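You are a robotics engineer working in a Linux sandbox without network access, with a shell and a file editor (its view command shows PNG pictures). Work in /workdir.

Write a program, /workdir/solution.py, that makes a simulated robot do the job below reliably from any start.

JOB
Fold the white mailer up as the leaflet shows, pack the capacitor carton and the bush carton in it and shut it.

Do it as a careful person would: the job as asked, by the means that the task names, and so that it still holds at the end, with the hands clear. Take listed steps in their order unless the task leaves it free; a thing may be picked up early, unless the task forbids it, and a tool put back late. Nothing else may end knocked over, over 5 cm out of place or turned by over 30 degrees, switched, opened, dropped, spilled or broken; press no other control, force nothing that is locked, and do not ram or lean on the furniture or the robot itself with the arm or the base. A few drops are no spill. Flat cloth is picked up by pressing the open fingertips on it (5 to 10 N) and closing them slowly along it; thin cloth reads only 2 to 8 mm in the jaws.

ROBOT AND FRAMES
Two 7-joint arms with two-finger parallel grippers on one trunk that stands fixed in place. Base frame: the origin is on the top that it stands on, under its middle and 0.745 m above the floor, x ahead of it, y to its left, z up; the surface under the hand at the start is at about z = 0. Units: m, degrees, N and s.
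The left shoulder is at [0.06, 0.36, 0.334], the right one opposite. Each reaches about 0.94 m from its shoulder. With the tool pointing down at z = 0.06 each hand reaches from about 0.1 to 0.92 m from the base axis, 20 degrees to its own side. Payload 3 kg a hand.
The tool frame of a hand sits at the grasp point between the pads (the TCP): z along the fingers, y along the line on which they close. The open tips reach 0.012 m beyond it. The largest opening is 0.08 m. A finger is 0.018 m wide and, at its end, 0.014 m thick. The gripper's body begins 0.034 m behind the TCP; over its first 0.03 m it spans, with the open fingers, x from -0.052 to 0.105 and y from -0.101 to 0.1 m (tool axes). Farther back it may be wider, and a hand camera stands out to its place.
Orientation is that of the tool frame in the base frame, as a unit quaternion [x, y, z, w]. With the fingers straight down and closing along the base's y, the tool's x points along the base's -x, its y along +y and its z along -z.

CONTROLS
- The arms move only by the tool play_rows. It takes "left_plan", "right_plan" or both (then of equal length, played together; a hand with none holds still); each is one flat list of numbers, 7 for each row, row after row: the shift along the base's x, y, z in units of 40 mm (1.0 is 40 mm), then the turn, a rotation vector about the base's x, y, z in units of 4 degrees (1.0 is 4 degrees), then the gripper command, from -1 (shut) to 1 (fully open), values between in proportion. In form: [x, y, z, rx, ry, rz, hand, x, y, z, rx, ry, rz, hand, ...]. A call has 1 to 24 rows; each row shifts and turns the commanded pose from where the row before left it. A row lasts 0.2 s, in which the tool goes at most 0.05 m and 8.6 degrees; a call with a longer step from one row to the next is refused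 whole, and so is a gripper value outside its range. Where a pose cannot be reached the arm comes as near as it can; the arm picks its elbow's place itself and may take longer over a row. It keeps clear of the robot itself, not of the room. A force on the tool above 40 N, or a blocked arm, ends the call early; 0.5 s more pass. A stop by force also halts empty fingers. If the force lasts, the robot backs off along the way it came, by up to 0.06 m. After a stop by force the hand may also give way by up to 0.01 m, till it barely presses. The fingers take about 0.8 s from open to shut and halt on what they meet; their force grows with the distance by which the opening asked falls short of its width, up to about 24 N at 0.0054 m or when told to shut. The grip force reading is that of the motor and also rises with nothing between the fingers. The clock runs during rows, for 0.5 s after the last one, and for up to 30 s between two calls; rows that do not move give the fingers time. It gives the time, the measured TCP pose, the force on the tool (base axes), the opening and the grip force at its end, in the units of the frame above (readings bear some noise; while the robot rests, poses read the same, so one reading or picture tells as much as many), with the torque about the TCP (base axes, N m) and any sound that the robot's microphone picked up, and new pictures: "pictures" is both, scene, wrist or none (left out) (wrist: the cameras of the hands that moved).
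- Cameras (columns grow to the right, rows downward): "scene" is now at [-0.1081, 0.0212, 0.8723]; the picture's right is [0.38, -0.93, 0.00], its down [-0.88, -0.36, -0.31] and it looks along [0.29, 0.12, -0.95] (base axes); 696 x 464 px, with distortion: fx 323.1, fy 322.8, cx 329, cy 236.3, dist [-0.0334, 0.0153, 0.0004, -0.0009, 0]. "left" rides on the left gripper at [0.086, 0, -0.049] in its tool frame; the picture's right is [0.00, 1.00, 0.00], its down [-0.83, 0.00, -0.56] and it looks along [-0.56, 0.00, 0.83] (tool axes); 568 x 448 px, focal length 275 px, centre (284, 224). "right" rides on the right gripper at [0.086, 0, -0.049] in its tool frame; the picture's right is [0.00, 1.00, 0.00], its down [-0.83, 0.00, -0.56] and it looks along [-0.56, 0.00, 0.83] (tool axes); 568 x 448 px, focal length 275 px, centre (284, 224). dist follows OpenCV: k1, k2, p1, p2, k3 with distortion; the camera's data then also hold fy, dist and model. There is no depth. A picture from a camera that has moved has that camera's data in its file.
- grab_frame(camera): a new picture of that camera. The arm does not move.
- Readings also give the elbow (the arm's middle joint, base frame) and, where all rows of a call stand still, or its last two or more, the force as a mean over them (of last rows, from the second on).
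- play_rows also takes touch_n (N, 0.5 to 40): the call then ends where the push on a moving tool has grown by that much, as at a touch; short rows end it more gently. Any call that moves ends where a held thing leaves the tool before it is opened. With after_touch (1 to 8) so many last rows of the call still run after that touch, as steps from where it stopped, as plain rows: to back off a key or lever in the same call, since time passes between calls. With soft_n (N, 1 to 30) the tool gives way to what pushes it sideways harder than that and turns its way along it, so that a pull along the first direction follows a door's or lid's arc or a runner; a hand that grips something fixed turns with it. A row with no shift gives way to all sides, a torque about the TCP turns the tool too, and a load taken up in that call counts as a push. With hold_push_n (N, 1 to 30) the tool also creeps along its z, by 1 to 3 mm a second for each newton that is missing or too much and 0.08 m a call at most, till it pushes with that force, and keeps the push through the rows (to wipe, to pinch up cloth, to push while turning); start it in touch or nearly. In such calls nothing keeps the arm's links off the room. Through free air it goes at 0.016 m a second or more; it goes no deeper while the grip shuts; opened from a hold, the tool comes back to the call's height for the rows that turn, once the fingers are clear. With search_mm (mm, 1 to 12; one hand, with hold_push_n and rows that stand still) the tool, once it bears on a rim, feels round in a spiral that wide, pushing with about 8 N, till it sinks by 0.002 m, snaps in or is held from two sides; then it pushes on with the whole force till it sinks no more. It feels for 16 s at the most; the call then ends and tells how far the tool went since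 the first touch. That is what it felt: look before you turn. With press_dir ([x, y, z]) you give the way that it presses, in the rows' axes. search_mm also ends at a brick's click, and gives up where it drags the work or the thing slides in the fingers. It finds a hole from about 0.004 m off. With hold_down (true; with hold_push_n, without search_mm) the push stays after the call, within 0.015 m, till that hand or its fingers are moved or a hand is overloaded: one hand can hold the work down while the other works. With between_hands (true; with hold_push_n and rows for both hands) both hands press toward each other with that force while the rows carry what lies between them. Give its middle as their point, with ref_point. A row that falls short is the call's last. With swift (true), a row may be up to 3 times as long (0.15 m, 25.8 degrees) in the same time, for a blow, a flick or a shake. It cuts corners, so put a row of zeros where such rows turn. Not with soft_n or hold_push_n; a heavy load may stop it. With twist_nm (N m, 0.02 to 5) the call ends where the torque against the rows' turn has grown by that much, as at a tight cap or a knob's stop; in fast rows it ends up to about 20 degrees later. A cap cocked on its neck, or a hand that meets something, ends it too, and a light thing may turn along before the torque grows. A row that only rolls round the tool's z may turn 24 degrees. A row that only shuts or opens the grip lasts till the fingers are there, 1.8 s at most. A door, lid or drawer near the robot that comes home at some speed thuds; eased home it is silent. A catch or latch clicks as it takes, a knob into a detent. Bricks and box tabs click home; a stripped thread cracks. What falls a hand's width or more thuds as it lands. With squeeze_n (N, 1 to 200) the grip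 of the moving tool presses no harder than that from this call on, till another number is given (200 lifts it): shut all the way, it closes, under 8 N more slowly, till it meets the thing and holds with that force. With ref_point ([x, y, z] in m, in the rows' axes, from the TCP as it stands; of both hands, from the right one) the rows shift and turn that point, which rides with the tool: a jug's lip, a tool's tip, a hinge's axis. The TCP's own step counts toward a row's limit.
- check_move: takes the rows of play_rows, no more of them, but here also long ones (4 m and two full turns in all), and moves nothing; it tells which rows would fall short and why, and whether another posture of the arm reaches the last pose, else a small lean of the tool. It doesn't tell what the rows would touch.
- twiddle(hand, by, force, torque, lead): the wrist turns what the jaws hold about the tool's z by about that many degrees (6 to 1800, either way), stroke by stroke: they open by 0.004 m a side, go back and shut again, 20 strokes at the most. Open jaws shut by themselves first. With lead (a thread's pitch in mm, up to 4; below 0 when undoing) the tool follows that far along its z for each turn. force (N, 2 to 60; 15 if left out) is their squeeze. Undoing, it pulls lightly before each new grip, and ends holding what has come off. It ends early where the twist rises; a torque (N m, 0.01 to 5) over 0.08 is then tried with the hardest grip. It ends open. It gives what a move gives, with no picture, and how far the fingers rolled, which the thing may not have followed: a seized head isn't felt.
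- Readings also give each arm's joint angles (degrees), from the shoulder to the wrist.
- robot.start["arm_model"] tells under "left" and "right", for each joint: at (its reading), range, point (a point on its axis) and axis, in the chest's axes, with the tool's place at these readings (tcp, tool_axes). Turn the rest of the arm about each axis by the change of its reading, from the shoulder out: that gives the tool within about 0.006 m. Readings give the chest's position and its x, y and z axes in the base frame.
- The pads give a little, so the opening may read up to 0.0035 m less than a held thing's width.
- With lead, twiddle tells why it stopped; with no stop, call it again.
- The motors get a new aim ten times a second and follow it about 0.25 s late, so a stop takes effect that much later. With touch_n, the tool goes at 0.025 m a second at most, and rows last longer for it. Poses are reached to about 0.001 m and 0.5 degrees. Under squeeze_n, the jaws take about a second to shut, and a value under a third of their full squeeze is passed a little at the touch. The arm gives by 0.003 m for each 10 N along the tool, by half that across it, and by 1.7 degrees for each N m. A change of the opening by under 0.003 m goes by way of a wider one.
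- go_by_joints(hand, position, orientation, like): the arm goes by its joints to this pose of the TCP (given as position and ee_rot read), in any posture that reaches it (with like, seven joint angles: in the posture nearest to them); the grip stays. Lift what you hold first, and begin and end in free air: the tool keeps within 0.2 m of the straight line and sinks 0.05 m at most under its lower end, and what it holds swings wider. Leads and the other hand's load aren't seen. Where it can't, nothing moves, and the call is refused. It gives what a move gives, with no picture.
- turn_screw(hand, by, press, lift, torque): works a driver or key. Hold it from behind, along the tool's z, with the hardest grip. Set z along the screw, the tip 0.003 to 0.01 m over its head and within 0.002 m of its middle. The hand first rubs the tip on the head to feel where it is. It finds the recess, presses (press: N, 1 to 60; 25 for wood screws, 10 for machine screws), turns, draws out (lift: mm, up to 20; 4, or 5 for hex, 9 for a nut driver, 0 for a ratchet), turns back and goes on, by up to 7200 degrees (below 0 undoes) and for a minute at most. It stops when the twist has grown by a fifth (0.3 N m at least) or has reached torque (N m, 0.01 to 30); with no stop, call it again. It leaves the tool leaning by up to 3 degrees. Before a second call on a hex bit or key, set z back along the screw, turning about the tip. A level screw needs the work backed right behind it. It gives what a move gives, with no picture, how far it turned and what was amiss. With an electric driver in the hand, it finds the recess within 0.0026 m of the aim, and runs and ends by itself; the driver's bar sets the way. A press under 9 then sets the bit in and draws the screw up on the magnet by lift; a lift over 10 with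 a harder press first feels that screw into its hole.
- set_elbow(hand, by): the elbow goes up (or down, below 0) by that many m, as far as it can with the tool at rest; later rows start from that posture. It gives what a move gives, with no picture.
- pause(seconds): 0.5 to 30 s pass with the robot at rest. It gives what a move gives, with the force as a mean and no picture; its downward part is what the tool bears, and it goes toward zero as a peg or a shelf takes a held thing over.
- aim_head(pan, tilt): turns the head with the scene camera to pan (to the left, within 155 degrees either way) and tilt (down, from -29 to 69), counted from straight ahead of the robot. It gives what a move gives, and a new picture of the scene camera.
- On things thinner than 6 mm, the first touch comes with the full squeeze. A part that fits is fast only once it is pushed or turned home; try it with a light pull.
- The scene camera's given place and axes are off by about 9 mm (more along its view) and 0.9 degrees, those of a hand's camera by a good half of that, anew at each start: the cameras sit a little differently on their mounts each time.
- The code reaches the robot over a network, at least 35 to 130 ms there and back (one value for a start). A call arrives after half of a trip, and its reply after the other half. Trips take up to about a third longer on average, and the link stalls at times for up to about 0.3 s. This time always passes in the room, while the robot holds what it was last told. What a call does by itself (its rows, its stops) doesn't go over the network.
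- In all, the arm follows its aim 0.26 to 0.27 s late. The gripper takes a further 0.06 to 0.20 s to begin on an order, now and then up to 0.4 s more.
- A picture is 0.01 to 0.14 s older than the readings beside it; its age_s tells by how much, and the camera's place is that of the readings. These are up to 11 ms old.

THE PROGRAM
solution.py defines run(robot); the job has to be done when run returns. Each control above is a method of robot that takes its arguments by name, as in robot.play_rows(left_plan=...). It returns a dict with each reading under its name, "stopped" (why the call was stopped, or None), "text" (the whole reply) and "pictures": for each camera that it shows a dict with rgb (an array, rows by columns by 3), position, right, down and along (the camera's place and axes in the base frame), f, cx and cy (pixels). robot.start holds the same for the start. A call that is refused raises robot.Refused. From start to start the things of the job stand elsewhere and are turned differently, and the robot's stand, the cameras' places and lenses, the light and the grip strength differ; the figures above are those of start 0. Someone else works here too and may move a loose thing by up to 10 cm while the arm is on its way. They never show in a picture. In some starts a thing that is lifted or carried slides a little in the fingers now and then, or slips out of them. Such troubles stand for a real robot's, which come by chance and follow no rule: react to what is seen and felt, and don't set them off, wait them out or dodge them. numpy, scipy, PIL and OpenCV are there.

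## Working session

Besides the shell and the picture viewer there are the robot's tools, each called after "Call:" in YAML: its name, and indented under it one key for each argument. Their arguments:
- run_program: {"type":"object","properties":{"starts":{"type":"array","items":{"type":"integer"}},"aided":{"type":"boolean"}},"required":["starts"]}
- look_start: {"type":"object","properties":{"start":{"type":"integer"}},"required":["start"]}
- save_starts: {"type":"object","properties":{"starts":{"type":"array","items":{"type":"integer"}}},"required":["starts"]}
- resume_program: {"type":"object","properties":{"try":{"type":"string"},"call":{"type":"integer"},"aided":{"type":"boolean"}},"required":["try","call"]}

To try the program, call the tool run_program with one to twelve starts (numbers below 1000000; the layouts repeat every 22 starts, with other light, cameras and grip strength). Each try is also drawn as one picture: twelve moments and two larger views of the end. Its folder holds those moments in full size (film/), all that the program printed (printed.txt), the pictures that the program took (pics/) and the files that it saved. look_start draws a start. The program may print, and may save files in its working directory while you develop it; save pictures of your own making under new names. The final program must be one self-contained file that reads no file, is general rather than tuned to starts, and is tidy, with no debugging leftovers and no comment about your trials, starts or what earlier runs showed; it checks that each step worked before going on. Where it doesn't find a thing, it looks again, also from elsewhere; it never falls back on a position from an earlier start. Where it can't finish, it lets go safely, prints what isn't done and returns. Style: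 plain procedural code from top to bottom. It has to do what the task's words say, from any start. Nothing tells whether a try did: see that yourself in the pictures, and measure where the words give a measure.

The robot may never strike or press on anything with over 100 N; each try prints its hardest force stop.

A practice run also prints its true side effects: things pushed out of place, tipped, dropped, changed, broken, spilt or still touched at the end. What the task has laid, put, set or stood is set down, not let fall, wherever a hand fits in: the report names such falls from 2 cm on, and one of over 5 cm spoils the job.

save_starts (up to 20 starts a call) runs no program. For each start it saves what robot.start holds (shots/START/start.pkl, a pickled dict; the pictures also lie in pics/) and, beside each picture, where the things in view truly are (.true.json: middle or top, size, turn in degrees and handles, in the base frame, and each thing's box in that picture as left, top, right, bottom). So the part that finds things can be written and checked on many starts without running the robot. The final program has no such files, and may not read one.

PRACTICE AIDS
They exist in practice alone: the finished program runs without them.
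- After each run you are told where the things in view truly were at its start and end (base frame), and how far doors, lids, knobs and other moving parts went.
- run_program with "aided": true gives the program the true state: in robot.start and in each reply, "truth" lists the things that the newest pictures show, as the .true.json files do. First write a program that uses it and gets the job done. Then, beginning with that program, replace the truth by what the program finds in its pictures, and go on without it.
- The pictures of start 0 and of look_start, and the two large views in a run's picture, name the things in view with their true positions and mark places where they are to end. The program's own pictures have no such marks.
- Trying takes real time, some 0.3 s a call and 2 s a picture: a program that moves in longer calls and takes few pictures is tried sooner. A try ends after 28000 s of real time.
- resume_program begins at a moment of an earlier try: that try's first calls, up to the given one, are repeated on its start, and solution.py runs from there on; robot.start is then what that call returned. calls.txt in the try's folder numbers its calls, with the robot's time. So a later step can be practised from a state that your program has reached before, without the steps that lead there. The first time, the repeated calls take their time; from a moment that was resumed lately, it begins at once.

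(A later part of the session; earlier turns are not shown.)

Call:
run_program:
  starts: [22,25,4,27,6,38,19,43,45,2,7,30]
  aided: true

```text
start 22: the program ran to its end; ended at 141 s after 378 calls; force stops 0; side effects: none; picture: runs/127_start22/film.png
truly, at the start (base frame, m): white mailer middle [0.19, -0.055, 0.002], turned 111.0 degrees; capacitor carton middle [0.035, 0.228, 0.009], turned -47.0 degrees; white mailer inside top [0.187, -0.057, 0.003], turned 111.0 degrees; bush carton middle [0.17, 0.215, 0.009], turned -129.0 degrees; yellow t-shirt middle [0.311, 0.308, 0.032], its own corners (two of the hem, then the upper outer ends) [[0.29, 0.365, 0.001], [0.337, 0.315, 0.001], [0.301, 0.202, 0.004], [0.275, 0.28, 0.001]], the middle of its top edge [0.278, 0.293, 0.059], 18% lying open; mailer leaflet middle [0.495, -0.199, 0.133], turned -80.0 degrees; green shorts middle [0.601, 0.264, 0.031], its own corners (two of the hem, then the upper outer ends) [[0.638, 0.233, 0.001], [0.675, 0.33, 0.002], [0.484, 0.33, 0.002], [0.559, 0.211, 0.002]], the middle of its top edge [0.5, 0.178, 0.001], 22% lying open; white mailer right front ear middle [0.227, 0.075, 0.002], turned to -0.0 degrees (shut 90.0, open 0.0); white mailer right inner wall middle [0.125, 0.116, 0.002], turned to 0.0 degrees (shut 90.0, open 0.0); white mailer right wall top middle [0.136, 0.086, 0.002], turned to 0.0 degrees (shut 90.0, open 0.0); white mailer right outer wall middle [0.148, 0.055, 0.002], turned to -0.0 degrees (shut 90.0, open 0.0); white mailer left front ear middle [0.304, -0.127, 0.002], turned to -0.0 degrees (shut 90.0, open 0.0); white mailer front wall middle [0.267, -0.026, 0.002], turned to 0.0 degrees (shut 90.0, open 0.0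)
truly, at the end (base frame, m): white mailer middle [0.19, -0.055, 0.002], turned 111.0 degrees; capacitor carton middle [0.115, 0.274, 0.009], turned -35.0 degrees; white mailer inside top [0.187, -0.057, 0.003], turned 111.0 degrees; bush carton middle [0.187, 0.187, 0.009], turned -83.0 degrees; mailer leaflet middle [0.495, -0.199, 0.133], turned -80.0 degrees; white mailer left front ear middle [0.304, -0.127, 0.002], turned to -0.0 degrees (shut 90.0, open 0.0); white mailer left wall top middle [0.245, -0.196, 0.002], turned to 0.0 degrees (shut 90.0, open 0.0); white mailer left outer wall middle [0.233, -0.165, 0.002], turned to -0.0 degrees (shut 90.0, open 0.0); white mailer left inner wall middle [0.256, -0.226, 0.002], turned to 0.0 degrees (shut 90.0, open 0.0); white mailer front wall middle [0.267, -0.026, 0.002], turned to 0.0 degrees (shut 90.0, open 0.0); white mailer left back ear middle [0.154, -0.185, 0.002], turned to 0.0 degrees (shut 90.0, open 0.0); white mailer back wall middle [0.114, -0.085, 0.002], turned to -0.0 degrees (shut 90.0, open 0.0); yellow t-shirt middle [0.311, 0.308, 0.032], its own corners (two of the hem, then the upper outer ends) [[0.29, 0.365, 0.001], [0.337, 0.315, 0.001], [0.301, 0.202, 0.004], [0.275, 0.28, 0.001]], the middle of its top edge [0.278, 0.293, 0.059], 18% lying open; white mailer right front ear middle [0.227, 0.075, 0.002], turned to -0.0 degrees (shut 90.0, open 0.0); white mailer left lid wing middle [0.074, -0.205, 0.002], turned to 0.0 degrees (shut 90.0, open 0.0); green shorts middle [0.601, 0.264, 0.031], its own corners (two of the hem, then the upper outer ends) [[0.638, 0.233, 0.001], [0.675, 0.33, 0.002], [0.484, 0.33, 0.002], [0.559, 0.211, 0.002]], the middle of its top edge [0.5, 0.178,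 0.001], 22% lying open
truly, parts that move: white mailer right front ear turns from 90 (shut) to 0 (open) degrees: -0 at the start, -0 to -0 on the way, -0 at the end; white mailer right inner wall turns from 90 (shut) to 0 (open) degrees: 0 at the start, 0 to 0 on the way, 0 at the end; white mailer right wall top turns from 90 (shut) to 0 (open) degrees: 0 at the start, 0 to 0 on the way, 0 at the end; white mailer right outer wall turns from 90 (shut) to 0 (open) degrees: -0 at the start, -0 to -0 on the way, -0 at the end; white mailer left front ear turns from 90 (shut) to 0 (open) degrees: -0 at the start, -0 to -0 on the way, -0 at the end; white mailer front wall turns from 90 (shut) to 0 (open) degrees: 0 at the start, 0 to 0 on the way, 0 at the end; white mailer left inner wall turns from 90 (shut) to 0 (open) degrees: 0 at the start, 0 to 0 on the way, 0 at the end; white mailer left wall top turns from 90 (shut) to 0 (open) degrees: 0 at the start, 0 to 0 on the way, 0 at the end
While clearing the table: the capacitor carton is not seen where it was
While clearing the table: the capacitor carton is out of reach
While clearing the table: the capacitor carton is out of reach
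While clearing the table: the capacitor carton is out of reach
Not done: clearing the table, measuring the left camera, placing the blank, measuring the right camera, raising the front wall, creasing the back wall, raising

start 25: the program ran to its end; ended at 825 s after 712 calls; force stops 0; side effects: none; picture: runs/127_start25/film.png
truly, at the start (base frame, m): white mailer middle [0.186, -0.076, 0.002], turned 162.0 degrees; capacitor carton middle [0.096, 0.127, 0.009], turned 58.0 degrees; white mailer inside top [0.185, -0.08, 0.003], turned 162.0 degrees; bush carton middle [0.183, 0.126, 0.009], turned 136.0 degrees; mailer leaflet middle [0.519, -0.118, 0.133], turned -93.0 degrees; green shorts middle [0.601, 0.265, 0.031], its own corners (two of the hem, then the upper outer ends) [[0.638, 0.234, 0.001], [0.675, 0.331, 0.002], [0.484, 0.33, 0.002], [0.559, 0.211, 0.002]], the middle of its top edge [0.5, 0.178, 0.001], 22% lying open; white mailer left inner wall middle [0.361, -0.132, 0.002], turned to 0.0 degrees (shut 90.0, open 0.0); white mailer left wall top middle [0.33, -0.122, 0.002], turned to 0.0 degrees (shut 90.0, open 0.0); yellow t-shirt middle [0.311, 0.308, 0.032], its own corners (two of the hem, then the upper outer ends) [[0.29, 0.365, 0.001], [0.337, 0.315, 0.001], [0.301, 0.202, 0.004], [0.275, 0.28, 0.001]], the middle of its top edge [0.278, 0.293, 0.059], 18% lying open; white mailer left outer wall middle [0.299, -0.112, 0.002], turned to -0.0 degrees (shut 90.0, open 0.0); white mailer left front ear middle [0.314, -0.032, 0.002], turned to -0.0 degrees (shut 90.0, open 0.0); white mailer left back ear middle [0.265, -0.186, 0.002], turned to 0.0 degrees (shut 90.0, open 0.0)
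truly, at the end (base frame, m): white mailer middle [0.241, -0.053, 0.002], turned 42.0 degrees; capacitor carton middle [0.113, 0.192, 0.009], turned 104.0 degrees; white mailer inside top [0.239, -0.05, 0.003], turned 42.0 degrees; bush carton middle [0.194, 0.192, 0.009], turned 135.0 degrees; white mailer tuck flap middle [0.193, 0.002, 0.187], turned to 0.0 degrees (shut 90.0, open 0.0); white mailer front wall middle [0.278, -0.093, 0.031], turned to 85.8 degrees (shut 90.0, open 0.0); white mailer right wall top middle [0.305, 0.004, 0.061], turned to 80.5 degrees (shut 90.0, open 0.0); white mailer lid middle [0.199, -0.005, 0.111], turned to -0.6 degrees (shut 90.0, open 0.0); mailer leaflet middle [0.519, -0.118, 0.133], turned -93.0 degrees; white mailer left wall top middle [0.178, -0.109, 0.061], turned to 85.1 degrees (shut 90.0, open 0.0); white mailer right front ear middle [0.326, -0.02, 0.031], turned to 89.4 degrees (shut 90.0, open 0.0); white mailer left front ear middle [0.199, -0.133, 0.031], turned to 89.4 degrees (shut 90.0, open 0.0); white mailer right lid wing middle [0.272, 0.061, 0.111], turned to -0.5 degrees (shut 90.0, open 0.0); white mailer right inner wall middle [0.302, 0.001, 0.033], turned to 98.7 degrees (shut 90.0, open 0.0); white mailer left lid wing middle [0.125, -0.07, 0.111], turned to -1.2 degrees (shut 90.0, open 0.0); white mailer right outer wall middle [0.307, 0.006, 0.031], turned to 89.5 degrees (shut 90.0, open 0.0)
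truly, parts that move: white mailer left inner wall turns from 90 (shut) to 0 (open) degrees: 0 at the start, 0 to 134 on the way, 94.2 at the end; white mailer left wall top turns from 90 (shut) to 0 (open) degrees: 0 at the start, -2.4 to 90.8 on the way, 85.1 at the end; white mailer left outer wall turns from 90 (shut) to 0 (open) degrees: -0 at the start, -0 to 90.5 on the way, 89.5 at the end; white mailer left front ear turns from 90 (shut) to 0 (open) degrees: -0 at the start, -1.3 to 158.5 on the way, 89.4 at the end; white mailer left back ear turns from 90 (shut) to 0 (open) degrees: 0 at the start, -0.1 to 154.2 on the way, 89.4 at the end; white mailer left lid wing turns from 90 (shut) to 0 (open) degrees: 0 at the start, -8.7 to 0 on the way, -1.2 at the end; white mailer front wall turns from 90 (shut) to 0 (open) degrees: 0 at the start, 0 to 127 on the way, 85.8 at the end; white mailer right front ear turns from 90 (shut) to 0 (open) degrees: -0 at the start, -0 to 157.2 on the way, 89.4 at the end
While packing the capacitor carton: stopped in row 4 (right hand): the force on the tool changed by as much as was asked; the commanded pose now lies on the row
While packing the capacitor carton: stopped in row 4 (right hand): the force on the tool changed by as much as was asked; the commanded pose now lies on the row
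While packing the capacitor carton: stopped in row 4 (right hand): the force on the tool changed by as much as was asked; the commanded pose now lies on the row
While packing the capacitor carton: stopped in row 4 (right hand): the force on the tool changed by as much as was asked; the commanded pose now lies on the row
Not done: packing the capacitor carton, packing the bush carton, folding the right wing, folding the left wing, folding the tuck flap, drawing the mailer near,

start 4: the program ran to its end; ended at 243 s after 309 calls; force stops 2, the hardest at 40 N; side effects: none; picture: runs/127_start4/film.png
truly, at the start (base frame, m): white mailer middle [0.132, -0.086, 0.002], turned -89.0 degrees; capacitor carton middle [0.167, 0.244, 0.009], turned -69.0 degrees; white mailer inside top [0.136, -0.086, 0.003], turned -89.0 degrees; bush carton middle [0.21, 0.151, 0.009], turned -71.0 degrees; mailer leaflet middle [0.519, -0.132, 0.133], turned -108.0 degrees; yellow t-shirt middle [0.311, 0.308, 0.032], its own corners (two of the hem, then the upper outer ends) [[0.29, 0.365, 0.001], [0.337, 0.315, 0.001], [0.301, 0.202, 0.004], [0.275, 0.28, 0.001]], the middle of its top edge [0.278, 0.293, 0.059], 18% lying open; green shorts middle [0.601, 0.264, 0.031], its own corners (two of the hem, then the upper outer ends) [[0.638, 0.233, 0.001], [0.675, 0.33, 0.002], [0.484, 0.33, 0.002], [0.559, 0.211, 0.002]], the middle of its top edge [0.5, 0.178, 0.001], 22% lying open; white mailer tuck flap middle [0.371, -0.081, 0.002], turned to -0.0 degrees (shut 90.0, open 0.0); white mailer lid middle [0.294, -0.083, 0.002], turned to -0.0 degrees (shut 90.0, open 0.0); white mailer right lid wing middle [0.297, -0.181, 0.002], turned to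 0.0 degrees (shut 90.0, open 0.0); white mailer left lid wing middle [0.292, 0.016, 0.002], turned to 0.0 degrees (shut 90.0, open 0.0); white mailer back wall middle [0.214, -0.084, 0.002], turned to -0.0 degrees (shut 90.0, open 0.0); white mailer right back ear middle [0.215, -0.192, 0.002], turned to 0.0 degrees (shut 90.0, open 0.0)
truly, at the end (base frame, m): white mailer middle [0.126, -0.1, 0.002], turned -99.0 degrees; capacitor carton middle [0.114, 0.194, 0.009], turned -36.0 degrees; white mailer inside top [0.13, -0.101, 0.003], turned -99.0 degrees; bush carton middle [0.235, 0.175, 0.009], turned -48.0 degrees; white mailer left back ear middle [0.223, -0.007, 0.002], turned to 0.0 degrees (shut 90.0, open 0.0); white mailer left lid wing middle [0.302, -0.03, 0.002], turned to 0.0 degrees (shut 90.0, open 0.0); white mailer left wall top middle [0.15, 0.048, 0.002], turned to 0.0 degrees (shut 90.0, open 0.0); white mailer left inner wall middle [0.156, 0.08, 0.002], turned to 0.0 degrees (shut 90.0, open 0.0); white mailer left outer wall middle [0.145, 0.016, 0.002], turned to 0.0 degrees (shut 90.0, open 0.0); white mailer back wall middle [0.207, -0.114, 0.002], turned to -0.0 degrees (shut 90.0, open 0.0); white mailer lid middle [0.286, -0.127, 0.002], turned to -0.0 degrees (shut 90.0, open 0.0); white mailer left front ear middle [0.064, 0.019, 0.002], turned to 0.0 degrees (shut 90.0, open 0.0); white mailer tuck flap middle [0.362, -0.14, 0.002], turned to 0.0 degrees (shut 90.0, open 0.0); yellow t-shirt middle [0.311, 0.308, 0.032], its own corners (two of the hem, then the upper outer ends) [[0.29, 0.365, 0.001], [0.337, 0.315, 0.001], [0.301, 0.202, 0.004], [0.275, 0.28, 0.001]], the middle of its top edge [0.278, 0.293, 0.059], 18%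 lying open; white mailer front wall middle [0.045, -0.087, 0.002], turned to 0.0 degrees (shut 90.0, open 0.0); mailer leaflet middle [0.519, -0.132, 0.133], turned -108.0 degrees
truly, parts that move: white mailer tuck flap turns from 90 (shut) to 0 (open) degrees: -0 at the start, -0 to -0 on the way, 0 at the end; white mailer lid turns from 90 (shut) to 0 (open) degrees: -0 at the start, -0 to -0 on the way, -0 at the end; white mailer right lid wing turns from 90 (shut) to 0 (open) degrees: 0 at the start, 0 to 0 on the way, 0 at the end; white mailer left lid wing turns from 90 (shut) to 0 (open) degrees: 0 at the start, 0 to 0 on the way, 0 at the end; white mailer back wall turns from 90 (shut) to 0 (open) degrees: -0 at the start, -0 to -0 on the way, -0 at the end; white mailer right back ear turns from 90 (shut) to 0 (open) degrees: 0 at the start, 0 to 0 on the way, 0 at the end; white mailer right inner wall turns from 90 (shut) to 0 (open) degrees: 0 at the start, 0 to 0 on the way, -0 at the end; white mailer right wall top turns from 90 (shut) to 0 (open) degrees: 0 at the start, 0 to 0 on the way, 0 at the end
While placing the blank: stopped in row 3 (left hand): the force on the tool passed its limit at 40 N (the readings are from after the stop); the commanded pose
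While placing the blank: stopped in row 4 (left hand): the force on the tool passed its limit at 40 N (the readings are from after the stop); the commanded pose
While placing the blank: the fingertips missed the slots
While placing the blank: the fingertips missed the slots
Not done: placing the blank, measuring the right camera, raising the front wall, creasing the back wall, raising the back wall, folding the left ears, raising t

start 27: the program ran to its end; ended at 1059 s after 668 calls; force stops 0; side effects: none; picture: runs/127_start27/film.png
truly, at the start (base frame, m): white mailer middle [0.169, -0.024, 0.002], turned 159.0 degrees; capacitor carton middle [0.013, 0.199, 0.009], turned -82.0 degrees; white mailer inside top [0.168, -0.028, 0.003], turned 159.0 degrees; bush carton middle [0.138, 0.209, 0.009], turned 47.0 degrees; mailer leaflet middle [0.483, -0.14, 0.133], turned -103.0 degrees; yellow t-shirt middle [0.311, 0.308, 0.032], its own corners (two of the hem, then the upper outer ends) [[0.29, 0.365, 0.001], [0.337, 0.315, 0.001], [0.301, 0.202, 0.004], [0.275, 0.28, 0.001]], the middle of its top edge [0.278, 0.293, 0.059], 18% lying open; green shorts middle [0.601, 0.264, 0.031], its own corners (two of the hem, then the upper outer ends) [[0.638, 0.233, 0.001], [0.675, 0.33, 0.002], [0.484, 0.33, 0.002], [0.559, 0.211, 0.002]], the middle of its top edge [0.5, 0.178, 0.001], 22% lying open; switch base leaflet middle [0.579, 0.662, 0.468], turned -90.0 degrees; white mailer left inner wall middle [0.34, -0.089, 0.002], turned to 0.0 degrees (shut 90.0, open 0.0); white mailer left front ear middle [0.299, 0.013, 0.002], turned to -0.0 degrees (shut 90.0, open 0.0); white mailer left wall top middle [0.31, -0.077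, 0.002], turned to 0.0 degrees (shut 90.0, open 0.0); white mailer left outer wall middle [0.28, -0.066, 0.002], turned to -0.0 degrees (shut 90.0, open 0.0)
truly, at the end (base frame, m): white mailer middle [0.115, 0.005, 0.002], turned 96.0 degrees; capacitor carton middle [0.125, -0.027, 0.012], turned 5.0 degrees; white mailer inside top [0.111, 0.004, 0.003], turned 96.0 degrees; bush carton middle [0.123, 0.036, 0.012], turned -176.0 degrees; white mailer left wall top middle [0.123, -0.08, 0.061], turned to 85.1 degrees (shut 90.0, open 0.0); white mailer left front ear middle [0.155, -0.077, 0.032], turned to 89.4 degrees (shut 90.0, open 0.0); white mailer left lid wing middle [0.121, -0.069, 0.038], turned to 98.9 degrees (shut 90.0, open 0.0); white mailer front wall middle [0.17, 0.01, 0.031], turned to 83.6 degrees (shut 90.0, open 0.0); white mailer tuck flap middle [0.164, 0.009, 0.032], turned to 89.3 degrees (shut 90.0, open 0.0); white mailer lid middle [0.114, 0.005, 0.06], turned to 89.9 degrees (shut 90.0, open 0.0); white mailer left inner wall middle [0.122, -0.076, 0.032], turned to 94.1 degrees (shut 90.0, open 0.0); white mailer left outer wall middle [0.123, -0.084, 0.031], turned to 89.5 degrees (shut 90.0, open 0.0); white mailer back wall middle [0.063, 0.0, 0.031], turned to 91.3 degrees (shut 90.0, open 0.0); white mailer right wall top middle [0.106, 0.089, 0.061], turned to 78.3 degrees (shut 90.0, open 0.0); white mailer right front ear middle [0.139, 0.092, 0.032], turned to 89.4 degrees (shut 90.0, open 0.0); white mailer right lid wing middle [0.107, 0.078, 0.038], turned to 99.0 degrees (shut 90.0, open 0.0)
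truly, parts that move: white mailer left inner wall turns from 90 (shut) to 0 (open) degrees: 0 at the start, 0 to 134 on the way, 94.1 at the end; white mailer left front ear turns from 90 (shut) to 0 (open) degrees: -0 at the start, -0.1 to 159.8 on the way, 89.4 at the end; white mailer left wall top turns from 90 (shut) to 0 (open) degrees: 0 at the start, -2.5 to 89.3 on the way, 85.1 at the end; white mailer left outer wall turns from 90 (shut) to 0 (open) degrees: -0 at the start, -0 to 90.5 on the way, 89.5 at the end; white mailer left back ear turns from 90 (shut) to 0 (open) degrees: 0 at the start, -0.1 to 153.3 on the way, 89.5 at the end; white mailer left lid wing turns from 90 (shut) to 0 (open) degrees: 0 at the start, -6.5 to 172 on the way, 98.9 at the end; white mailer front wall turns from 90 (shut) to 0 (open) degrees: 0 at the start, 0 to 126.9 on the way, 83.6 at the end; white mailer right front ear turns from 90 (shut) to 0 (open) degrees: -0 at the start, -0 to 154.2 on the way, 89.4 at the end
The mailer is folded, packed and shut.

start 6: the program ran to its end; ended at 1140 s after 703 calls; force stops 0; side effects: none; picture: runs/127_start6/film.png
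truly, at the start (base frame, m): white mailer middle [0.195, -0.129, 0.002], turned 145.0 degrees; capacitor carton middle [0.13, 0.21, 0.009], turned 10.0 degrees; white mailer inside top [0.193, -0.133, 0.003], turned 145.0 degrees; bush carton middle [0.024, 0.174, 0.009], turned 154.0 degrees; mailer leaflet middle [0.501, -0.177, 0.133], turned -89.0 degrees; green shorts middle [0.601, 0.265, 0.031], its own corners (two of the hem, then the upper outer ends) [[0.638, 0.234, 0.001], [0.675, 0.331, 0.002], [0.484, 0.33, 0.002], [0.559, 0.211, 0.002]], the middle of its top edge [0.5, 0.178, 0.001], 22% lying open; white mailer left inner wall middle [0.346, -0.233, 0.002], turned to 0.0 degrees (shut 90.0, open 0.0); white mailer left wall top middle [0.319, -0.215, 0.002], turned to 0.0 degrees (shut 90.0, open 0.0); white mailer left front ear middle [0.33, -0.124, 0.002], turned to -0.0 degrees (shut 90.0, open 0.0); white mailer left outer wall middle [0.292, -0.196, 0.002], turned to -0.0 degrees (shut 90.0, open 0.0); white mailer left back ear middle [0.238, -0.257, 0.002], turned to 0.0 degrees (shut 90.0, open 0.0); yellow t-shirt middle [0.311, 0.308, 0.032], its own corners (two of the hem, then the upper outer ends) [[0.29, 0.365, 0.001], [0.337, 0.315, 0.001], [0.301, 0.202, 0.004], [0.275, 0.28, 0.001]], the middle of its top edge [0.278, 0.293, 0.059], 18% lying open; white mailer front wall middle [0.241, -0.062, 0.002], turned to 0.0 degrees (shut 90.0, open 0.0); white mailer left lid wing middle [0.184, -0.319, 0.002], turned to 0.0 degrees (shut 90.0, open 0.0); white mailer back wall middle [0.148, -0.197, 0.002], turned to -0.0 degrees (shut 90.0, open 0.0)
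truly, at the end (base frame, m): white mailer middle [0.116, 0.001, 0.002], turned 96.0 degrees; capacitor carton middle [0.129, -0.033, 0.012], turned 6.0 degrees; white mailer inside top [0.113, 0.0, 0.003], turned 96.0 degrees; bush carton middle [0.121, 0.03, 0.012], turned -175.0 degrees; white mailer left wall top middle [0.126, -0.084, 0.061], turned to 85.3 degrees (shut 90.0, open 0.0); white mailer left front ear middle [0.159, -0.08, 0.032], turned to 89.4 degrees (shut 90.0, open 0.0); white mailer left lid wing middle [0.124, -0.073, 0.037], turned to 98.6 degrees (shut 90.0, open 0.0); white mailer front wall middle [0.172, 0.007, 0.031], turned to 83.5 degrees (shut 90.0, open 0.0); white mailer tuck flap middle [0.166, 0.006, 0.03], turned to 88.2 degrees (shut 90.0, open 0.0); white mailer left inner wall middle [0.125, -0.08, 0.032], turned to 94.0 degrees (shut 90.0, open 0.0); white mailer left outer wall middle [0.126, -0.087, 0.031], turned to 89.5 degrees (shut 90.0, open 0.0); white mailer lid middle [0.116, 0.001, 0.058], turned to 91.2 degrees (shut 90.0, open 0.0); white mailer back wall middle [0.065, -0.005, 0.031], turned to 91.3 degrees (shut 90.0, open 0.0); white mailer right wall top middle [0.107, 0.086, 0.061], turned to 79.2 degrees (shut 90.0, open 0.0); white mailer right front ear middle [0.14, 0.089, 0.032], turned to 89.4 degrees (shut 90.0, open 0.0); white mailer right lid wing middle [0.108, 0.074, 0.037], turned to 99.1 degrees (shut 90.0, open 0.0)
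truly, parts that move: white mailer left inner wall turns from 90 (shut) to 0 (open) degrees: 0 at the start, 0 to 132.7 on the way, 94 at the end; white mailer left wall top turns from 90 (shut) to 0 (open) degrees: 0 at the start, -2.6 to 89.2 on the way, 85.3 at the end; white mailer left front ear turns from 90 (shut) to 0 (open) degrees: -0 at the start, -0.9 to 157.7 on the way, 89.4 at the end; white mailer left outer wall turns from 90 (shut) to 0 (open) degrees: -0 at the start, -0.1 to 90.5 on the way, 89.5 at the end; white mailer left back ear turns from 90 (shut) to 0 (open) degrees: 0 at the start, 0 to 154.9 on the way, 89.5 at the end; white mailer front wall turns from 90 (shut) to 0 (open) degrees: 0 at the start, 0 to 125 on the way, 83.5 at the end; white mailer left lid wing turns from 90 (shut) to 0 (open) degrees: 0 at the start, -7.5 to 172 on the way, 98.6 at the end; white mailer back wall turns from 90 (shut) to 0 (open) degrees: -0 at the start, -0 to 132.5 on the way, 91.3 at the end
While clearing the table: out of reach
While drawing back the right hand: out of reach
While packing the bush carton: stopped in row 4 (right hand): the force on the tool changed by as much as was asked; the commanded pose now lies on the row's li
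The mailer is folded, packed and shut.

start 38: the program ran to its end; ended at 1085 s after 666 calls; force stops 1, the hardest at 41 N; side effects: none; picture: runs/127_start38/film.png
truly, at the start (base frame, m): white mailer middle [0.184, -0.014, 0.002], turned -166.0 degrees; capacitor carton middle [0.056, 0.179, 0.009], turned 145.0 degrees; white mailer inside top [0.185, -0.018, 0.003], turned -166.0 degrees; bush carton middle [0.14, 0.196, 0.009], turned 85.0 degrees; mailer leaflet middle [0.495, -0.129, 0.133], turned -96.0 degrees; white mailer left inner wall middle [0.361, 0.029, 0.002], turned to 0.0 degrees (shut 90.0, open 0.0); white mailer left wall top middle [0.33, 0.021, 0.002], turned to 0.0 degrees (shut 90.0, open 0.0); yellow t-shirt middle [0.311, 0.308, 0.032], its own corners (two of the hem, then the upper outer ends) [[0.29, 0.365, 0.001], [0.337, 0.315, 0.001], [0.301, 0.202, 0.004], [0.275, 0.28, 0.001]], the middle of its top edge [0.278, 0.293, 0.059], 18% lying open; green shorts middle [0.601, 0.264, 0.031], its own corners (two of the hem, then the upper outer ends) [[0.638, 0.233, 0.001], [0.675, 0.33, 0.002], [0.484, 0.33, 0.002], [0.559, 0.211, 0.002]], the middle of its top edge [0.5, 0.178, 0.001], 22% lying open; white mailer left outer wall middle [0.298, 0.014, 0.002], turned to -0.0 degrees (shut 90.0, open 0.0); white mailer left back ear middle [0.308, -0.067, 0.002], turned to 0.0 degrees (shut 90.0, open 0.0); white mailer left front ear middle [0.269, 0.089, 0.002], turned to -0.0 degrees (shut 90.0, open 0.0); white mailer left lid wing middle [0.318, -0.149, 0.002], turned to 0.0 degrees (shut 90.0, open 0.0); white mailer back wall middle [0.203, -0.094, 0.002], turned to -0.0 degrees (shut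 90.0, open 0.0); white mailer front wall middle [0.164, 0.065, 0.002], turned to 0.0 degrees (shut 90.0, open 0.0); white mailer lid middle [0.222, -0.172, 0.002], turned to -0.0 degrees (shut 90.0, open 0.0)
truly, at the end (base frame, m): white mailer middle [0.12, -0.002, 0.002], turned 97.0 degrees; capacitor carton middle [0.132, -0.038, 0.012], turned -174.0 degrees; white mailer inside top [0.116, -0.003, 0.003], turned 97.0 degrees; bush carton middle [0.128, 0.028, 0.012], turned -174.0 degrees; white mailer tuck flap middle [0.177, 0.004, 0.115], turned to 45.6 degrees (shut 90.0, open 0.0); white mailer left lid wing middle [0.131, -0.075, 0.073], turned to 99.0 degrees (shut 90.0, open 0.0); white mailer left wall top middle [0.13, -0.087, 0.061], turned to 85.0 degrees (shut 90.0, open 0.0); white mailer lid middle [0.11, -0.003, 0.09], turned to 53.1 degrees (shut 90.0, open 0.0); white mailer left front ear middle [0.16, -0.083, 0.03], turned to 89.4 degrees (shut 90.0, open 0.0); white mailer front wall middle [0.173, 0.004, 0.031], turned to 88.9 degrees (shut 90.0, open 0.0); white mailer left inner wall middle [0.129, -0.083, 0.032], turned to 94.3 degrees (shut 90.0, open 0.0); white mailer left outer wall middle [0.13, -0.09, 0.031], turned to 89.5 degrees (shut 90.0, open 0.0); white mailer left back ear middle [0.101, -0.09, 0.029], turned to 89.5 degrees (shut 90.0, open 0.0); white mailer right lid wing middle [0.114, 0.071, 0.073], turned to 99.0 degrees (shut 90.0, open 0.0); white mailer back wall middle [0.068, -0.008, 0.031], turned to 91.3 degrees (shut 90.0, open 0.0); white mailer right wall top middle [0.11, 0.082, 0.061], turned to 85.3 degrees (shut 90.0, open 0.0)
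truly, parts that move: white mailer left inner wall turns from 90 (shut) to 0 (open) degrees: 0 at the start, 0 to 132.6 on the way, 94.3 at the end; white mailer left wall top turns from 90 (shut) to 0 (open) degrees: 0 at the start, -0.9 to 88.9 on the way, 85 at the end; white mailer left outer wall turns from 90 (shut) to 0 (open) degrees: -0 at the start, -0 to 90.5 on the way, 89.5 at the end; white mailer left back ear turns from 90 (shut) to 0 (open) degrees: 0 at the start, 0 to 154.6 on the way, 89.5 at the end; white mailer left front ear turns from 90 (shut) to 0 (open) degrees: -0 at the start, -0 to 156.6 on the way, 89.4 at the end; white mailer left lid wing turns from 90 (shut) to 0 (open) degrees: 0 at the start, -7.9 to 172 on the way, 99 at the end; white mailer back wall turns from 90 (shut) to 0 (open) degrees: -0 at the start, -0.1 to 132.9 on the way, 91.3 at the end; white mailer front wall turns from 90 (shut) to 0 (open) degrees: 0 at the start, 0 to 124.8 on the way, 88.9 at the end
While shutting the lid: stopped in row 13 (right hand): the force on the tool passed its limit at 41 N (the readings are from after the stop); the commanded pos
The mailer is folded, packed and shut.

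start 19: the program ran to its end; ended at 143 s after 124 calls; force stops 0; side effects: none; picture: runs/127_start19/film.png
truly, at the start (base frame, m): white mailer middle [0.183, -0.098, 0.002], turned 132.0 degrees; capacitor carton middle [0.038, 0.157, 0.009], turned -174.0 degrees; white mailer inside top [0.18, -0.101, 0.003], turned 132.0 degrees; bush carton middle [0.143, 0.163, 0.009], turned 113.0 degrees; green shorts middle [0.601, 0.265, 0.031], its own corners (two of the hem, then the upper outer ends) [[0.638, 0.234, 0.001], [0.675, 0.331, 0.002], [0.484, 0.33, 0.002], [0.559, 0.211, 0.002]], the middle of its top edge [0.5, 0.178, 0.001], 22% lying open; mailer leaflet middle [0.501, -0.194, 0.133], turned -78.0 degrees; yellow t-shirt middle [0.311, 0.308, 0.032], its own corners (two of the hem, then the upper outer ends) [[0.29, 0.365, 0.001], [0.337, 0.315, 0.001], [0.301, 0.202, 0.004], [0.275, 0.28, 0.001]], the middle of its top edge [0.278, 0.293, 0.059], 18% lying open; white mailer left front ear middle [0.315, -0.125, 0.002], turned to -0.0 degrees (shut 90.0, open 0.0); white mailer left inner wall middle [0.305, -0.235, 0.002], turned to 0.0 degrees (shut 90.0, open 0.0); white mailer left wall top middle [0.284, -0.211, 0.002], turned to 0.0 degrees (shut 90.0, open 0.0); white mailer left outer wall middle [0.262, -0.186, 0.002], turned to -0.0 degrees (shut 90.0, open 0.0); switch base leaflet middle [0.578, 0.662, 0.468], turned -90.0 degrees; white mailer front wall middle [0.244, -0.044, 0.002], turned to 0.0 degrees (shut 90.0, open 0.0)
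truly, at the end (base frame, m): white mailer middle [0.183, -0.098, 0.002], turned 132.0 degrees; capacitor carton middle [0.092, 0.165, 0.009], turned 166.0 degrees; white mailer inside top [0.18, -0.101, 0.003], turned 132.0 degrees; bush carton middle [0.184, 0.19, 0.009], turned 138.0 degrees; mailer leaflet middle [0.501, -0.194, 0.133], turned -78.0 degrees; white mailer left front ear middle [0.315, -0.125, 0.002], turned to -0.0 degrees (shut 90.0, open 0.0); white mailer left wall top middle [0.284, -0.211, 0.002], turned to 0.0 degrees (shut 90.0, open 0.0); white mailer left outer wall middle [0.262, -0.186, 0.002], turned to -0.0 degrees (shut 90.0, open 0.0); white mailer left inner wall middle [0.305, -0.235, 0.002], turned to 0.0 degrees (shut 90.0, open 0.0); white mailer front wall middle [0.244, -0.044, 0.002], turned to 0.0 degrees (shut 90.0, open 0.0); white mailer left back ear middle [0.195, -0.232, 0.002], turned to 0.0 degrees (shut 90.0, open 0.0); white mailer back wall middle [0.122, -0.153, 0.002], turned to -0.0 degrees (shut 90.0, open 0.0); yellow t-shirt middle [0.311, 0.308, 0.032], its own corners (two of the hem, then the upper outer ends) [[0.29, 0.365, 0.001], [0.337, 0.315, 0.001], [0.301, 0.202, 0.004], [0.275, 0.28, 0.001]], the middle of its top edge [0.278, 0.293, 0.059], 18% lying open; white mailer left lid wing middle [0.127, -0.28, 0.002], turned to 0.0 degrees (shut 90.0, open 0.0); white mailer right front ear middle [0.171, 0.036, 0.002], turned to -0.0 degrees (shut 90.0, open 0.0); white mailer right outer wall middle [0.104, -0.01, 0.002], turned to -0.0 degrees (shut 90.0, open 0.0)
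truly, parts that move: white mailer left front ear turns from 90 (shut) to 0 (open) degrees: -0 at the start, -0 to -0 on the way, -0 at the end; white mailer left inner wall turns from 90 (shut) to 0 (open) degrees: 0 at the start, 0 to 0 on the way, 0 at the end; white mailer left wall top turns from 90 (shut) to 0 (open) degrees: 0 at the start, 0 to 0 on the way, 0 at the end; white mailer left outer wall turns from 90 (shut) to 0 (open) degrees: -0 at the start, -0 to -0 on the way, -0 at the end; white mailer front wall turns from 90 (shut) to 0 (open) degrees: 0 at the start, 0 to 0 on the way, 0 at the end; white mailer left back ear turns from 90 (shut) to 0 (open) degrees: 0 at the start, 0 to 0 on the way, 0 at the end; white mailer right front ear turns from 90 (shut) to 0 (open) degrees: -0 at the start, -0 to -0 on the way, -0 at the end; white mailer right outer wall turns from 90 (shut) to 0 (open) degrees: -0 at the start, -0 to -0 on the way, -0 at the end
While clearing the table: out of reach
While drawing back the right hand: out of reach
While clearing the table: out of reach
While drawing back the right hand: out of reach
While drawing back the right hand: out of reach
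While clearing the table: out of reach
While drawing back the right hand: out of reach
While drawing back the right hand: out of reach
While clearing the table: out of reach
Not done: clearing the table, measuring the left camera, placing the blank, measuring the right camera, raising the front wall, creasing the back wall, raising

start 43: the program ran to its end; ended at 1099 s after 698 calls; force stops 0; side effects: none; picture: runs/127_start43/film.png
truly, at the start (base frame, m): white mailer middle [0.212, -0.083, 0.002], turned 146.0 degrees; capacitor carton middle [0.123, 0.206, 0.009], turned -121.0 degrees; white mailer inside top [0.21, -0.086, 0.003], turned 146.0 degrees; bush carton middle [0.025, 0.169, 0.009], turned 49.0 degrees; mailer leaflet middle [0.537, -0.132, 0.133], turned -100.0 degrees; green shorts middle [0.601, 0.264, 0.031], its own corners (two of the hem, then the upper outer ends) [[0.638, 0.233, 0.001], [0.675, 0.33, 0.002], [0.484, 0.33, 0.002], [0.559, 0.211, 0.002]], the middle of its top edge [0.5, 0.178, 0.001], 22% lying open; yellow t-shirt middle [0.311, 0.308, 0.032], its own corners (two of the hem, then the upper outer ends) [[0.29, 0.365, 0.001], [0.337, 0.315, 0.001], [0.301, 0.202, 0.004], [0.275, 0.28, 0.001]], the middle of its top edge [0.278, 0.293, 0.059], 18% lying open; white mailer left inner wall middle [0.365, -0.185, 0.002], turned to 0.0 degrees (shut 90.0, open 0.0); white mailer left wall top middle [0.338, -0.167, 0.002], turned to 0.0 degrees (shut 90.0, open 0.0); switch base leaflet middle [0.579, 0.662, 0.468], turned -90.0 degrees; white mailer left front ear middle [0.347, -0.076, 0.002], turned to -0.0 degrees (shut 90.0, open 0.0); white mailer left outer wall middle [0.31, -0.149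, 0.002], turned to -0.0 degrees (shut 90.0, open 0.0)
truly, at the end (base frame, m): white mailer middle [0.115, 0.006, 0.002], turned 96.0 degrees; capacitor carton middle [0.127, -0.023, 0.012], turned 6.0 degrees; white mailer inside top [0.111, 0.006, 0.003], turned 96.0 degrees; bush carton middle [0.119, 0.036, 0.012], turned 6.0 degrees; white mailer left wall top middle [0.124, -0.078, 0.061], turned to 86.4 degrees (shut 90.0, open 0.0); white mailer left front ear middle [0.157, -0.075, 0.032], turned to 89.4 degrees (shut 90.0, open 0.0); white mailer left lid wing middle [0.123, -0.067, 0.039], turned to 99.0 degrees (shut 90.0, open 0.0); white mailer tuck flap middle [0.165, 0.012, 0.034], turned to 89.9 degrees (shut 90.0, open 0.0); white mailer front wall middle [0.171, 0.012, 0.031], turned to 83.5 degrees (shut 90.0, open 0.0); white mailer left inner wall middle [0.124, -0.075, 0.032], turned to 92.9 degrees (shut 90.0, open 0.0); white mailer lid middle [0.115, 0.006, 0.06], turned to 89.2 degrees (shut 90.0, open 0.0); white mailer left outer wall middle [0.125, -0.082, 0.031], turned to 89.5 degrees (shut 90.0, open 0.0); white mailer back wall middle [0.064, 0.001, 0.031], turned to 91.3 degrees (shut 90.0, open 0.0); white mailer right wall top middle [0.106, 0.091, 0.061], turned to 80.3 degrees (shut 90.0, open 0.0); white mailer right front ear middle [0.139, 0.094, 0.032], turned to 89.4 degrees (shut 90.0, open 0.0); white mailer right lid wing middle [0.107, 0.079, 0.039], turned to 99.0 degrees (shut 90.0, open 0.0)
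truly, parts that move: white mailer left inner wall turns from 90 (shut) to 0 (open) degrees: 0 at the start, 0 to 132.8 on the way, 92.9 at the end; white mailer left wall top turns from 90 (shut) to 0 (open) degrees: 0 at the start, -2.4 to 90.1 on the way, 86.4 at the end; white mailer left front ear turns from 90 (shut) to 0 (open) degrees: -0 at the start, -0.6 to 158 on the way, 89.4 at the end; white mailer left outer wall turns from 90 (shut) to 0 (open) degrees: -0 at the start, -0 to 90.5 on the way, 89.5 at the end; white mailer left back ear turns from 90 (shut) to 0 (open) degrees: 0 at the start, -0.1 to 154.5 on the way, 89.5 at the end; white mailer left lid wing turns from 90 (shut) to 0 (open) degrees: 0 at the start, -7.2 to 172 on the way, 99 at the end; white mailer front wall turns from 90 (shut) to 0 (open) degrees: 0 at the start, 0 to 124.8 on the way, 83.5 at the end; white mailer right front ear turns from 90 (shut) to 0 (open) degrees: -0 at the start, -0 to 154.9 on the way, 89.4 at the end
While clearing the table: out of reach
While drawing back the right hand: out of reach
While drawing back the right hand: out of reach
The mailer is folded, packed and shut.

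start 45: the program ran to its end; ended at 16 s after 14 calls; force stops 0; side effects: rack is still touched; picture: runs/127_start45/film.png
truly, at the start (base frame, m): white mailer middle [0.283, -0.33, 0.002], turned 123.0 degrees; capacitor carton middle [0.134, -0.583, 0.009], turned -54.0 degrees; white mailer inside top [0.28, -0.332, 0.003], turned 123.0 degrees; bush carton middle [0.171, -0.707, 0.009], turned 13.0 degrees; yellow t-shirt middle [0.039, -0.758, 0.032], its own corners (two of the hem, then the upper outer ends) [[0.06, -0.815, 0.001], [0.013, -0.765, 0.001], [0.049, -0.652, 0.004], [0.075, -0.73, 0.001]], the middle of its top edge [0.072, -0.743, 0.059], 18% lying open; green shorts middle [-0.251, -0.714, 0.031], its own corners (two of the hem, then the upper outer ends) [[-0.288, -0.683, 0.001], [-0.325, -0.78, 0.002], [-0.134, -0.78, 0.002], [-0.209, -0.661, 0.002]], the middle of its top edge [-0.15, -0.628, 0.001], 22% lying open; white mailer left lid wing middle [0.199, -0.5, 0.002], turned to 0.0 degrees (shut 90.0, open 0.0); patterned pencil case middle [0.796, 0.167, -0.017], turned -90.0 degrees; white mailer tuck flap middle [0.082, -0.459, 0.002], turned to -0.0 degrees (shut 90.0, open 0.0); white mailer right front ear middle [0.293, -0.195, 0.002], turned to -0.0 degrees (shut 90.0, open 0.0); white mailer front wall middle [0.352, -0.286, 0.002], turned to 0.0 degrees (shut 90.0, open 0.0); white mailer lid middle [0.147, -0.417, 0.002], turned to -0.0 degrees (shut 90.0, open 0.0)
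truly, at the end (base frame, m): white mailer middle [0.283, -0.33, 0.002], turned 123.0 degrees; capacitor carton middle [0.134, -0.583, 0.009], turned -54.0 degrees; white mailer inside top [0.28, -0.332, 0.003], turned 123.0 degrees; bush carton middle [0.171, -0.707, 0.009], turned 13.0 degrees; white mailer left lid wing middle [0.199, -0.5, 0.002], turned to 0.0 degrees (shut 90.0, open 0.0); white mailer left back ear middle [0.274, -0.464, 0.002], turned to 0.0 degrees (shut 90.0, open 0.0); white mailer left inner wall middle [0.382, -0.484, 0.002], turned to 0.0 degrees (shut 90.0, open 0.0); white mailer left wall top middle [0.365, -0.457, 0.002], turned to 0.0 degrees (shut 90.0, open 0.0); white mailer left outer wall middle [0.347, -0.429, 0.002], turned to -0.0 degrees (shut 90.0, open 0.0); white mailer right front ear middle [0.293, -0.195, 0.002], turned to -0.0 degrees (shut 90.0, open 0.0); white mailer lid middle [0.147, -0.417, 0.002], turned to -0.0 degrees (shut 90.0, open 0.0); white mailer back wall middle [0.214, -0.374, 0.002], turned to -0.0 degrees (shut 90.0, open 0.0); white mailer front wall middle [0.352, -0.286, 0.002], turned to 0.0 degrees (shut 90.0, open 0.0); white mailer tuck flap middle [0.082, -0.459, 0.002], turned to -0.0 degrees (shut 90.0, open 0.0); white mailer left front ear middle [0.409, -0.377, 0.002], turned to -0.0 degrees (shut 90.0, open 0.0); yellow t-shirt middle [0.039, -0.758, 0.032], its own corners (two of the hem, then the upper outer ends) [[0.06, -0.815, 0.001], [0.013, -0.765, 0.001], [0.049, -0.652, 0.004], [0.075, -0.73, 0.001]], the middle of its top edge [0.072, -0.743, 0.059], 18% lying open
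truly, parts that move: white mailer left lid wing turns from 90 (shut) to 0 (open) degrees: 0 at the start, 0 to 0 on the way, 0 at the end; white mailer tuck flap turns from 90 (shut) to 0 (open) degrees: -0 at the start, -0 to -0 on the way, -0 at the end; white mailer right front ear turns from 90 (shut) to 0 (open) degrees: -0 at the start, -0 to -0 on the way, -0 at the end; white mailer front wall turns from 90 (shut) to 0 (open) degrees: 0 at the start, 0 to 0 on the way, 0 at the end; white mailer lid turns from 90 (shut) to 0 (open) degrees: -0 at the start, -0 to -0 on the way, -0 at the end; white mailer left back ear turns from 90 (shut) to 0 (open) degrees: 0 at the start, 0 to 0 on the way, 0 at the end; white mailer left inner wall turns from 90 (shut) to 0 (open) degrees: 0 at the start, 0 to 0 on the way, 0 at the end; white mailer left wall top turns from 90 (shut) to 0 (open) degrees: 0 at the start, 0 to 0 on the way, 0 at the end
While finding the things: stopped (left hand): the arm was blocked (hand on something outside); the commanded pose is now the measured one
While finding the things: stopped (left hand): the arm was blocked (hand on something outside); the commanded pose is now the measured one
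While finding the things: stopped (left hand): the arm was blocked (hand on something outside); the commanded pose is now the measured one
While finding the things: stopped (left hand): the arm was blocked (hand on something outside); the commanded pose is now the measured one
Not done: finding the things, clearing the table, measuring the left camera, placing the blank, measuring the right camera, raising the front wall, creasing the

start 2: the program ran to its end; ended at 793 s after 489 calls; force stops 0; side effects: none; picture: runs/127_start2/film.png
truly, at the start (base frame, m): white mailer middle [0.25, -0.258, 0.002], turned 125.0 degrees; capacitor carton middle [0.358, -0.537, 0.009], turned 131.0 degrees; white mailer inside top [0.247, -0.26, 0.003], turned 125.0 degrees; bush carton middle [0.259, -0.539, 0.009], turned -61.0 degrees; yellow t-shirt middle [0.039, -0.658, 0.032], its own corners (two of the hem, then the upper outer ends) [[0.06, -0.715, 0.001], [0.013, -0.665, 0.001], [0.049, -0.552, 0.004], [0.075, -0.63, 0.001]], the middle of its top edge [0.072, -0.643, 0.059], 18% lying open; switch base leaflet middle [-0.229, -1.012, 0.468], turned 90.0 degrees; white mailer front wall middle [0.317, -0.211, 0.002], turned to 0.0 degrees (shut 90.0, open 0.0); green shorts middle [-0.251, -0.614, 0.031], its own corners (two of the hem, then the upper outer ends) [[-0.288, -0.583, 0.001], [-0.325, -0.68, 0.002], [-0.134, -0.68, 0.002], [-0.209, -0.561, 0.002]], the middle of its top edge [-0.15, -0.528, 0.001], 22% lying open; white mailer right front ear middle [0.255, -0.123, 0.002], turned to -0.0 degrees (shut 90.0, open 0.0); white mailer left lid wing middle [0.172, -0.431, 0.002], turned to 0.0 degrees (shut 90.0, open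 0.0); white mailer left front ear middle [0.378, -0.301, 0.002], turned to -0.0 degrees (shut 90.0, open 0.0)
truly, at the end (base frame, m): white mailer middle [0.202, 0.039, 0.002], turned 108.0 degrees; capacitor carton middle [0.358, -0.537, 0.009], turned 131.0 degrees; white mailer inside top [0.198, 0.038, 0.003], turned 108.0 degrees; bush carton middle [0.259, -0.539, 0.009], turned -61.0 degrees; white mailer tuck flap middle [0.146, 0.021, 0.188], turned to 0.0 degrees (shut 90.0, open 0.0); white mailer lid middle [0.147, 0.022, 0.111], turned to 3.6 degrees (shut 90.0, open 0.0); white mailer left lid wing middle [0.177, -0.072, 0.112], turned to -1.1 degrees (shut 90.0, open 0.0); white mailer right lid wing middle [0.116, 0.115, 0.112], turned to 0.1 degrees (shut 90.0, open 0.0); white mailer left inner wall middle [0.237, -0.068, 0.07], turned to 87.3 degrees (shut 90.0, open 0.0); white mailer right wall top middle [0.175, 0.121, 0.061], turned to 81.6 degrees (shut 90.0, open 0.0); white mailer front wall middle [0.254, 0.057, 0.031], turned to 85.4 degrees (shut 90.0, open 0.0); white mailer left wall top middle [0.242, -0.085, 0.047], turned to 0.1 degrees (shut 90.0, open 0.0); white mailer left front ear middle [0.259, -0.034, 0.031], turned to 81.6 degrees (shut 90.0, open 0.0); white mailer right front ear middle [0.205, 0.13, 0.031], turned to 89.4 degrees (shut 90.0, open 0.0); white mailer right inner wall middle [0.176, 0.117, 0.033], turned to 97.6 degrees (shut 90.0, open 0.0); white mailer back wall middle [0.149, 0.022, 0.031], turned to 85.6 degrees (shut 90.0, open 0.0)
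truly, parts that move: white mailer front wall turns from 90 (shut) to 0 (open) degrees: 0 at the start, 0 to 127.2 on the way, 85.4 at the end; white mailer right front ear turns from 90 (shut) to 0 (open) degrees: -0 at the start, -1.2 to 155.8 on the way, 89.4 at the end; white mailer left lid wing turns from 90 (shut) to 0 (open) degrees: 0 at the start, -9.8 to 0 on the way, -1.1 at the end; white mailer left front ear turns from 90 (shut) to 0 (open) degrees: -0 at the start, -1.5 to 154.6 on the way, 81.6 at the end; white mailer left inner wall turns from 90 (shut) to 0 (open) degrees: 0 at the start, 0 to 148 on the way, 87.3 at the end; white mailer left back ear turns from 90 (shut) to 0 (open) degrees: 0 at the start, 0 to 154.7 on the way, 81.7 at the end; white mailer left wall top turns from 90 (shut) to 0 (open) degrees: 0 at the start, -9.9 to 14.3 on the way, 0.1 at the end; white mailer left outer wall turns from 90 (shut) to 0 (open) degrees: -0 at the start, -0 to 90.4 on the way, 47.3 at the end
While rolling the right wall in: the tabs did not click
While rolling the right wall in: out of reach
While rolling the right wall in: out of reach
While rolling the right wall in: out of reach
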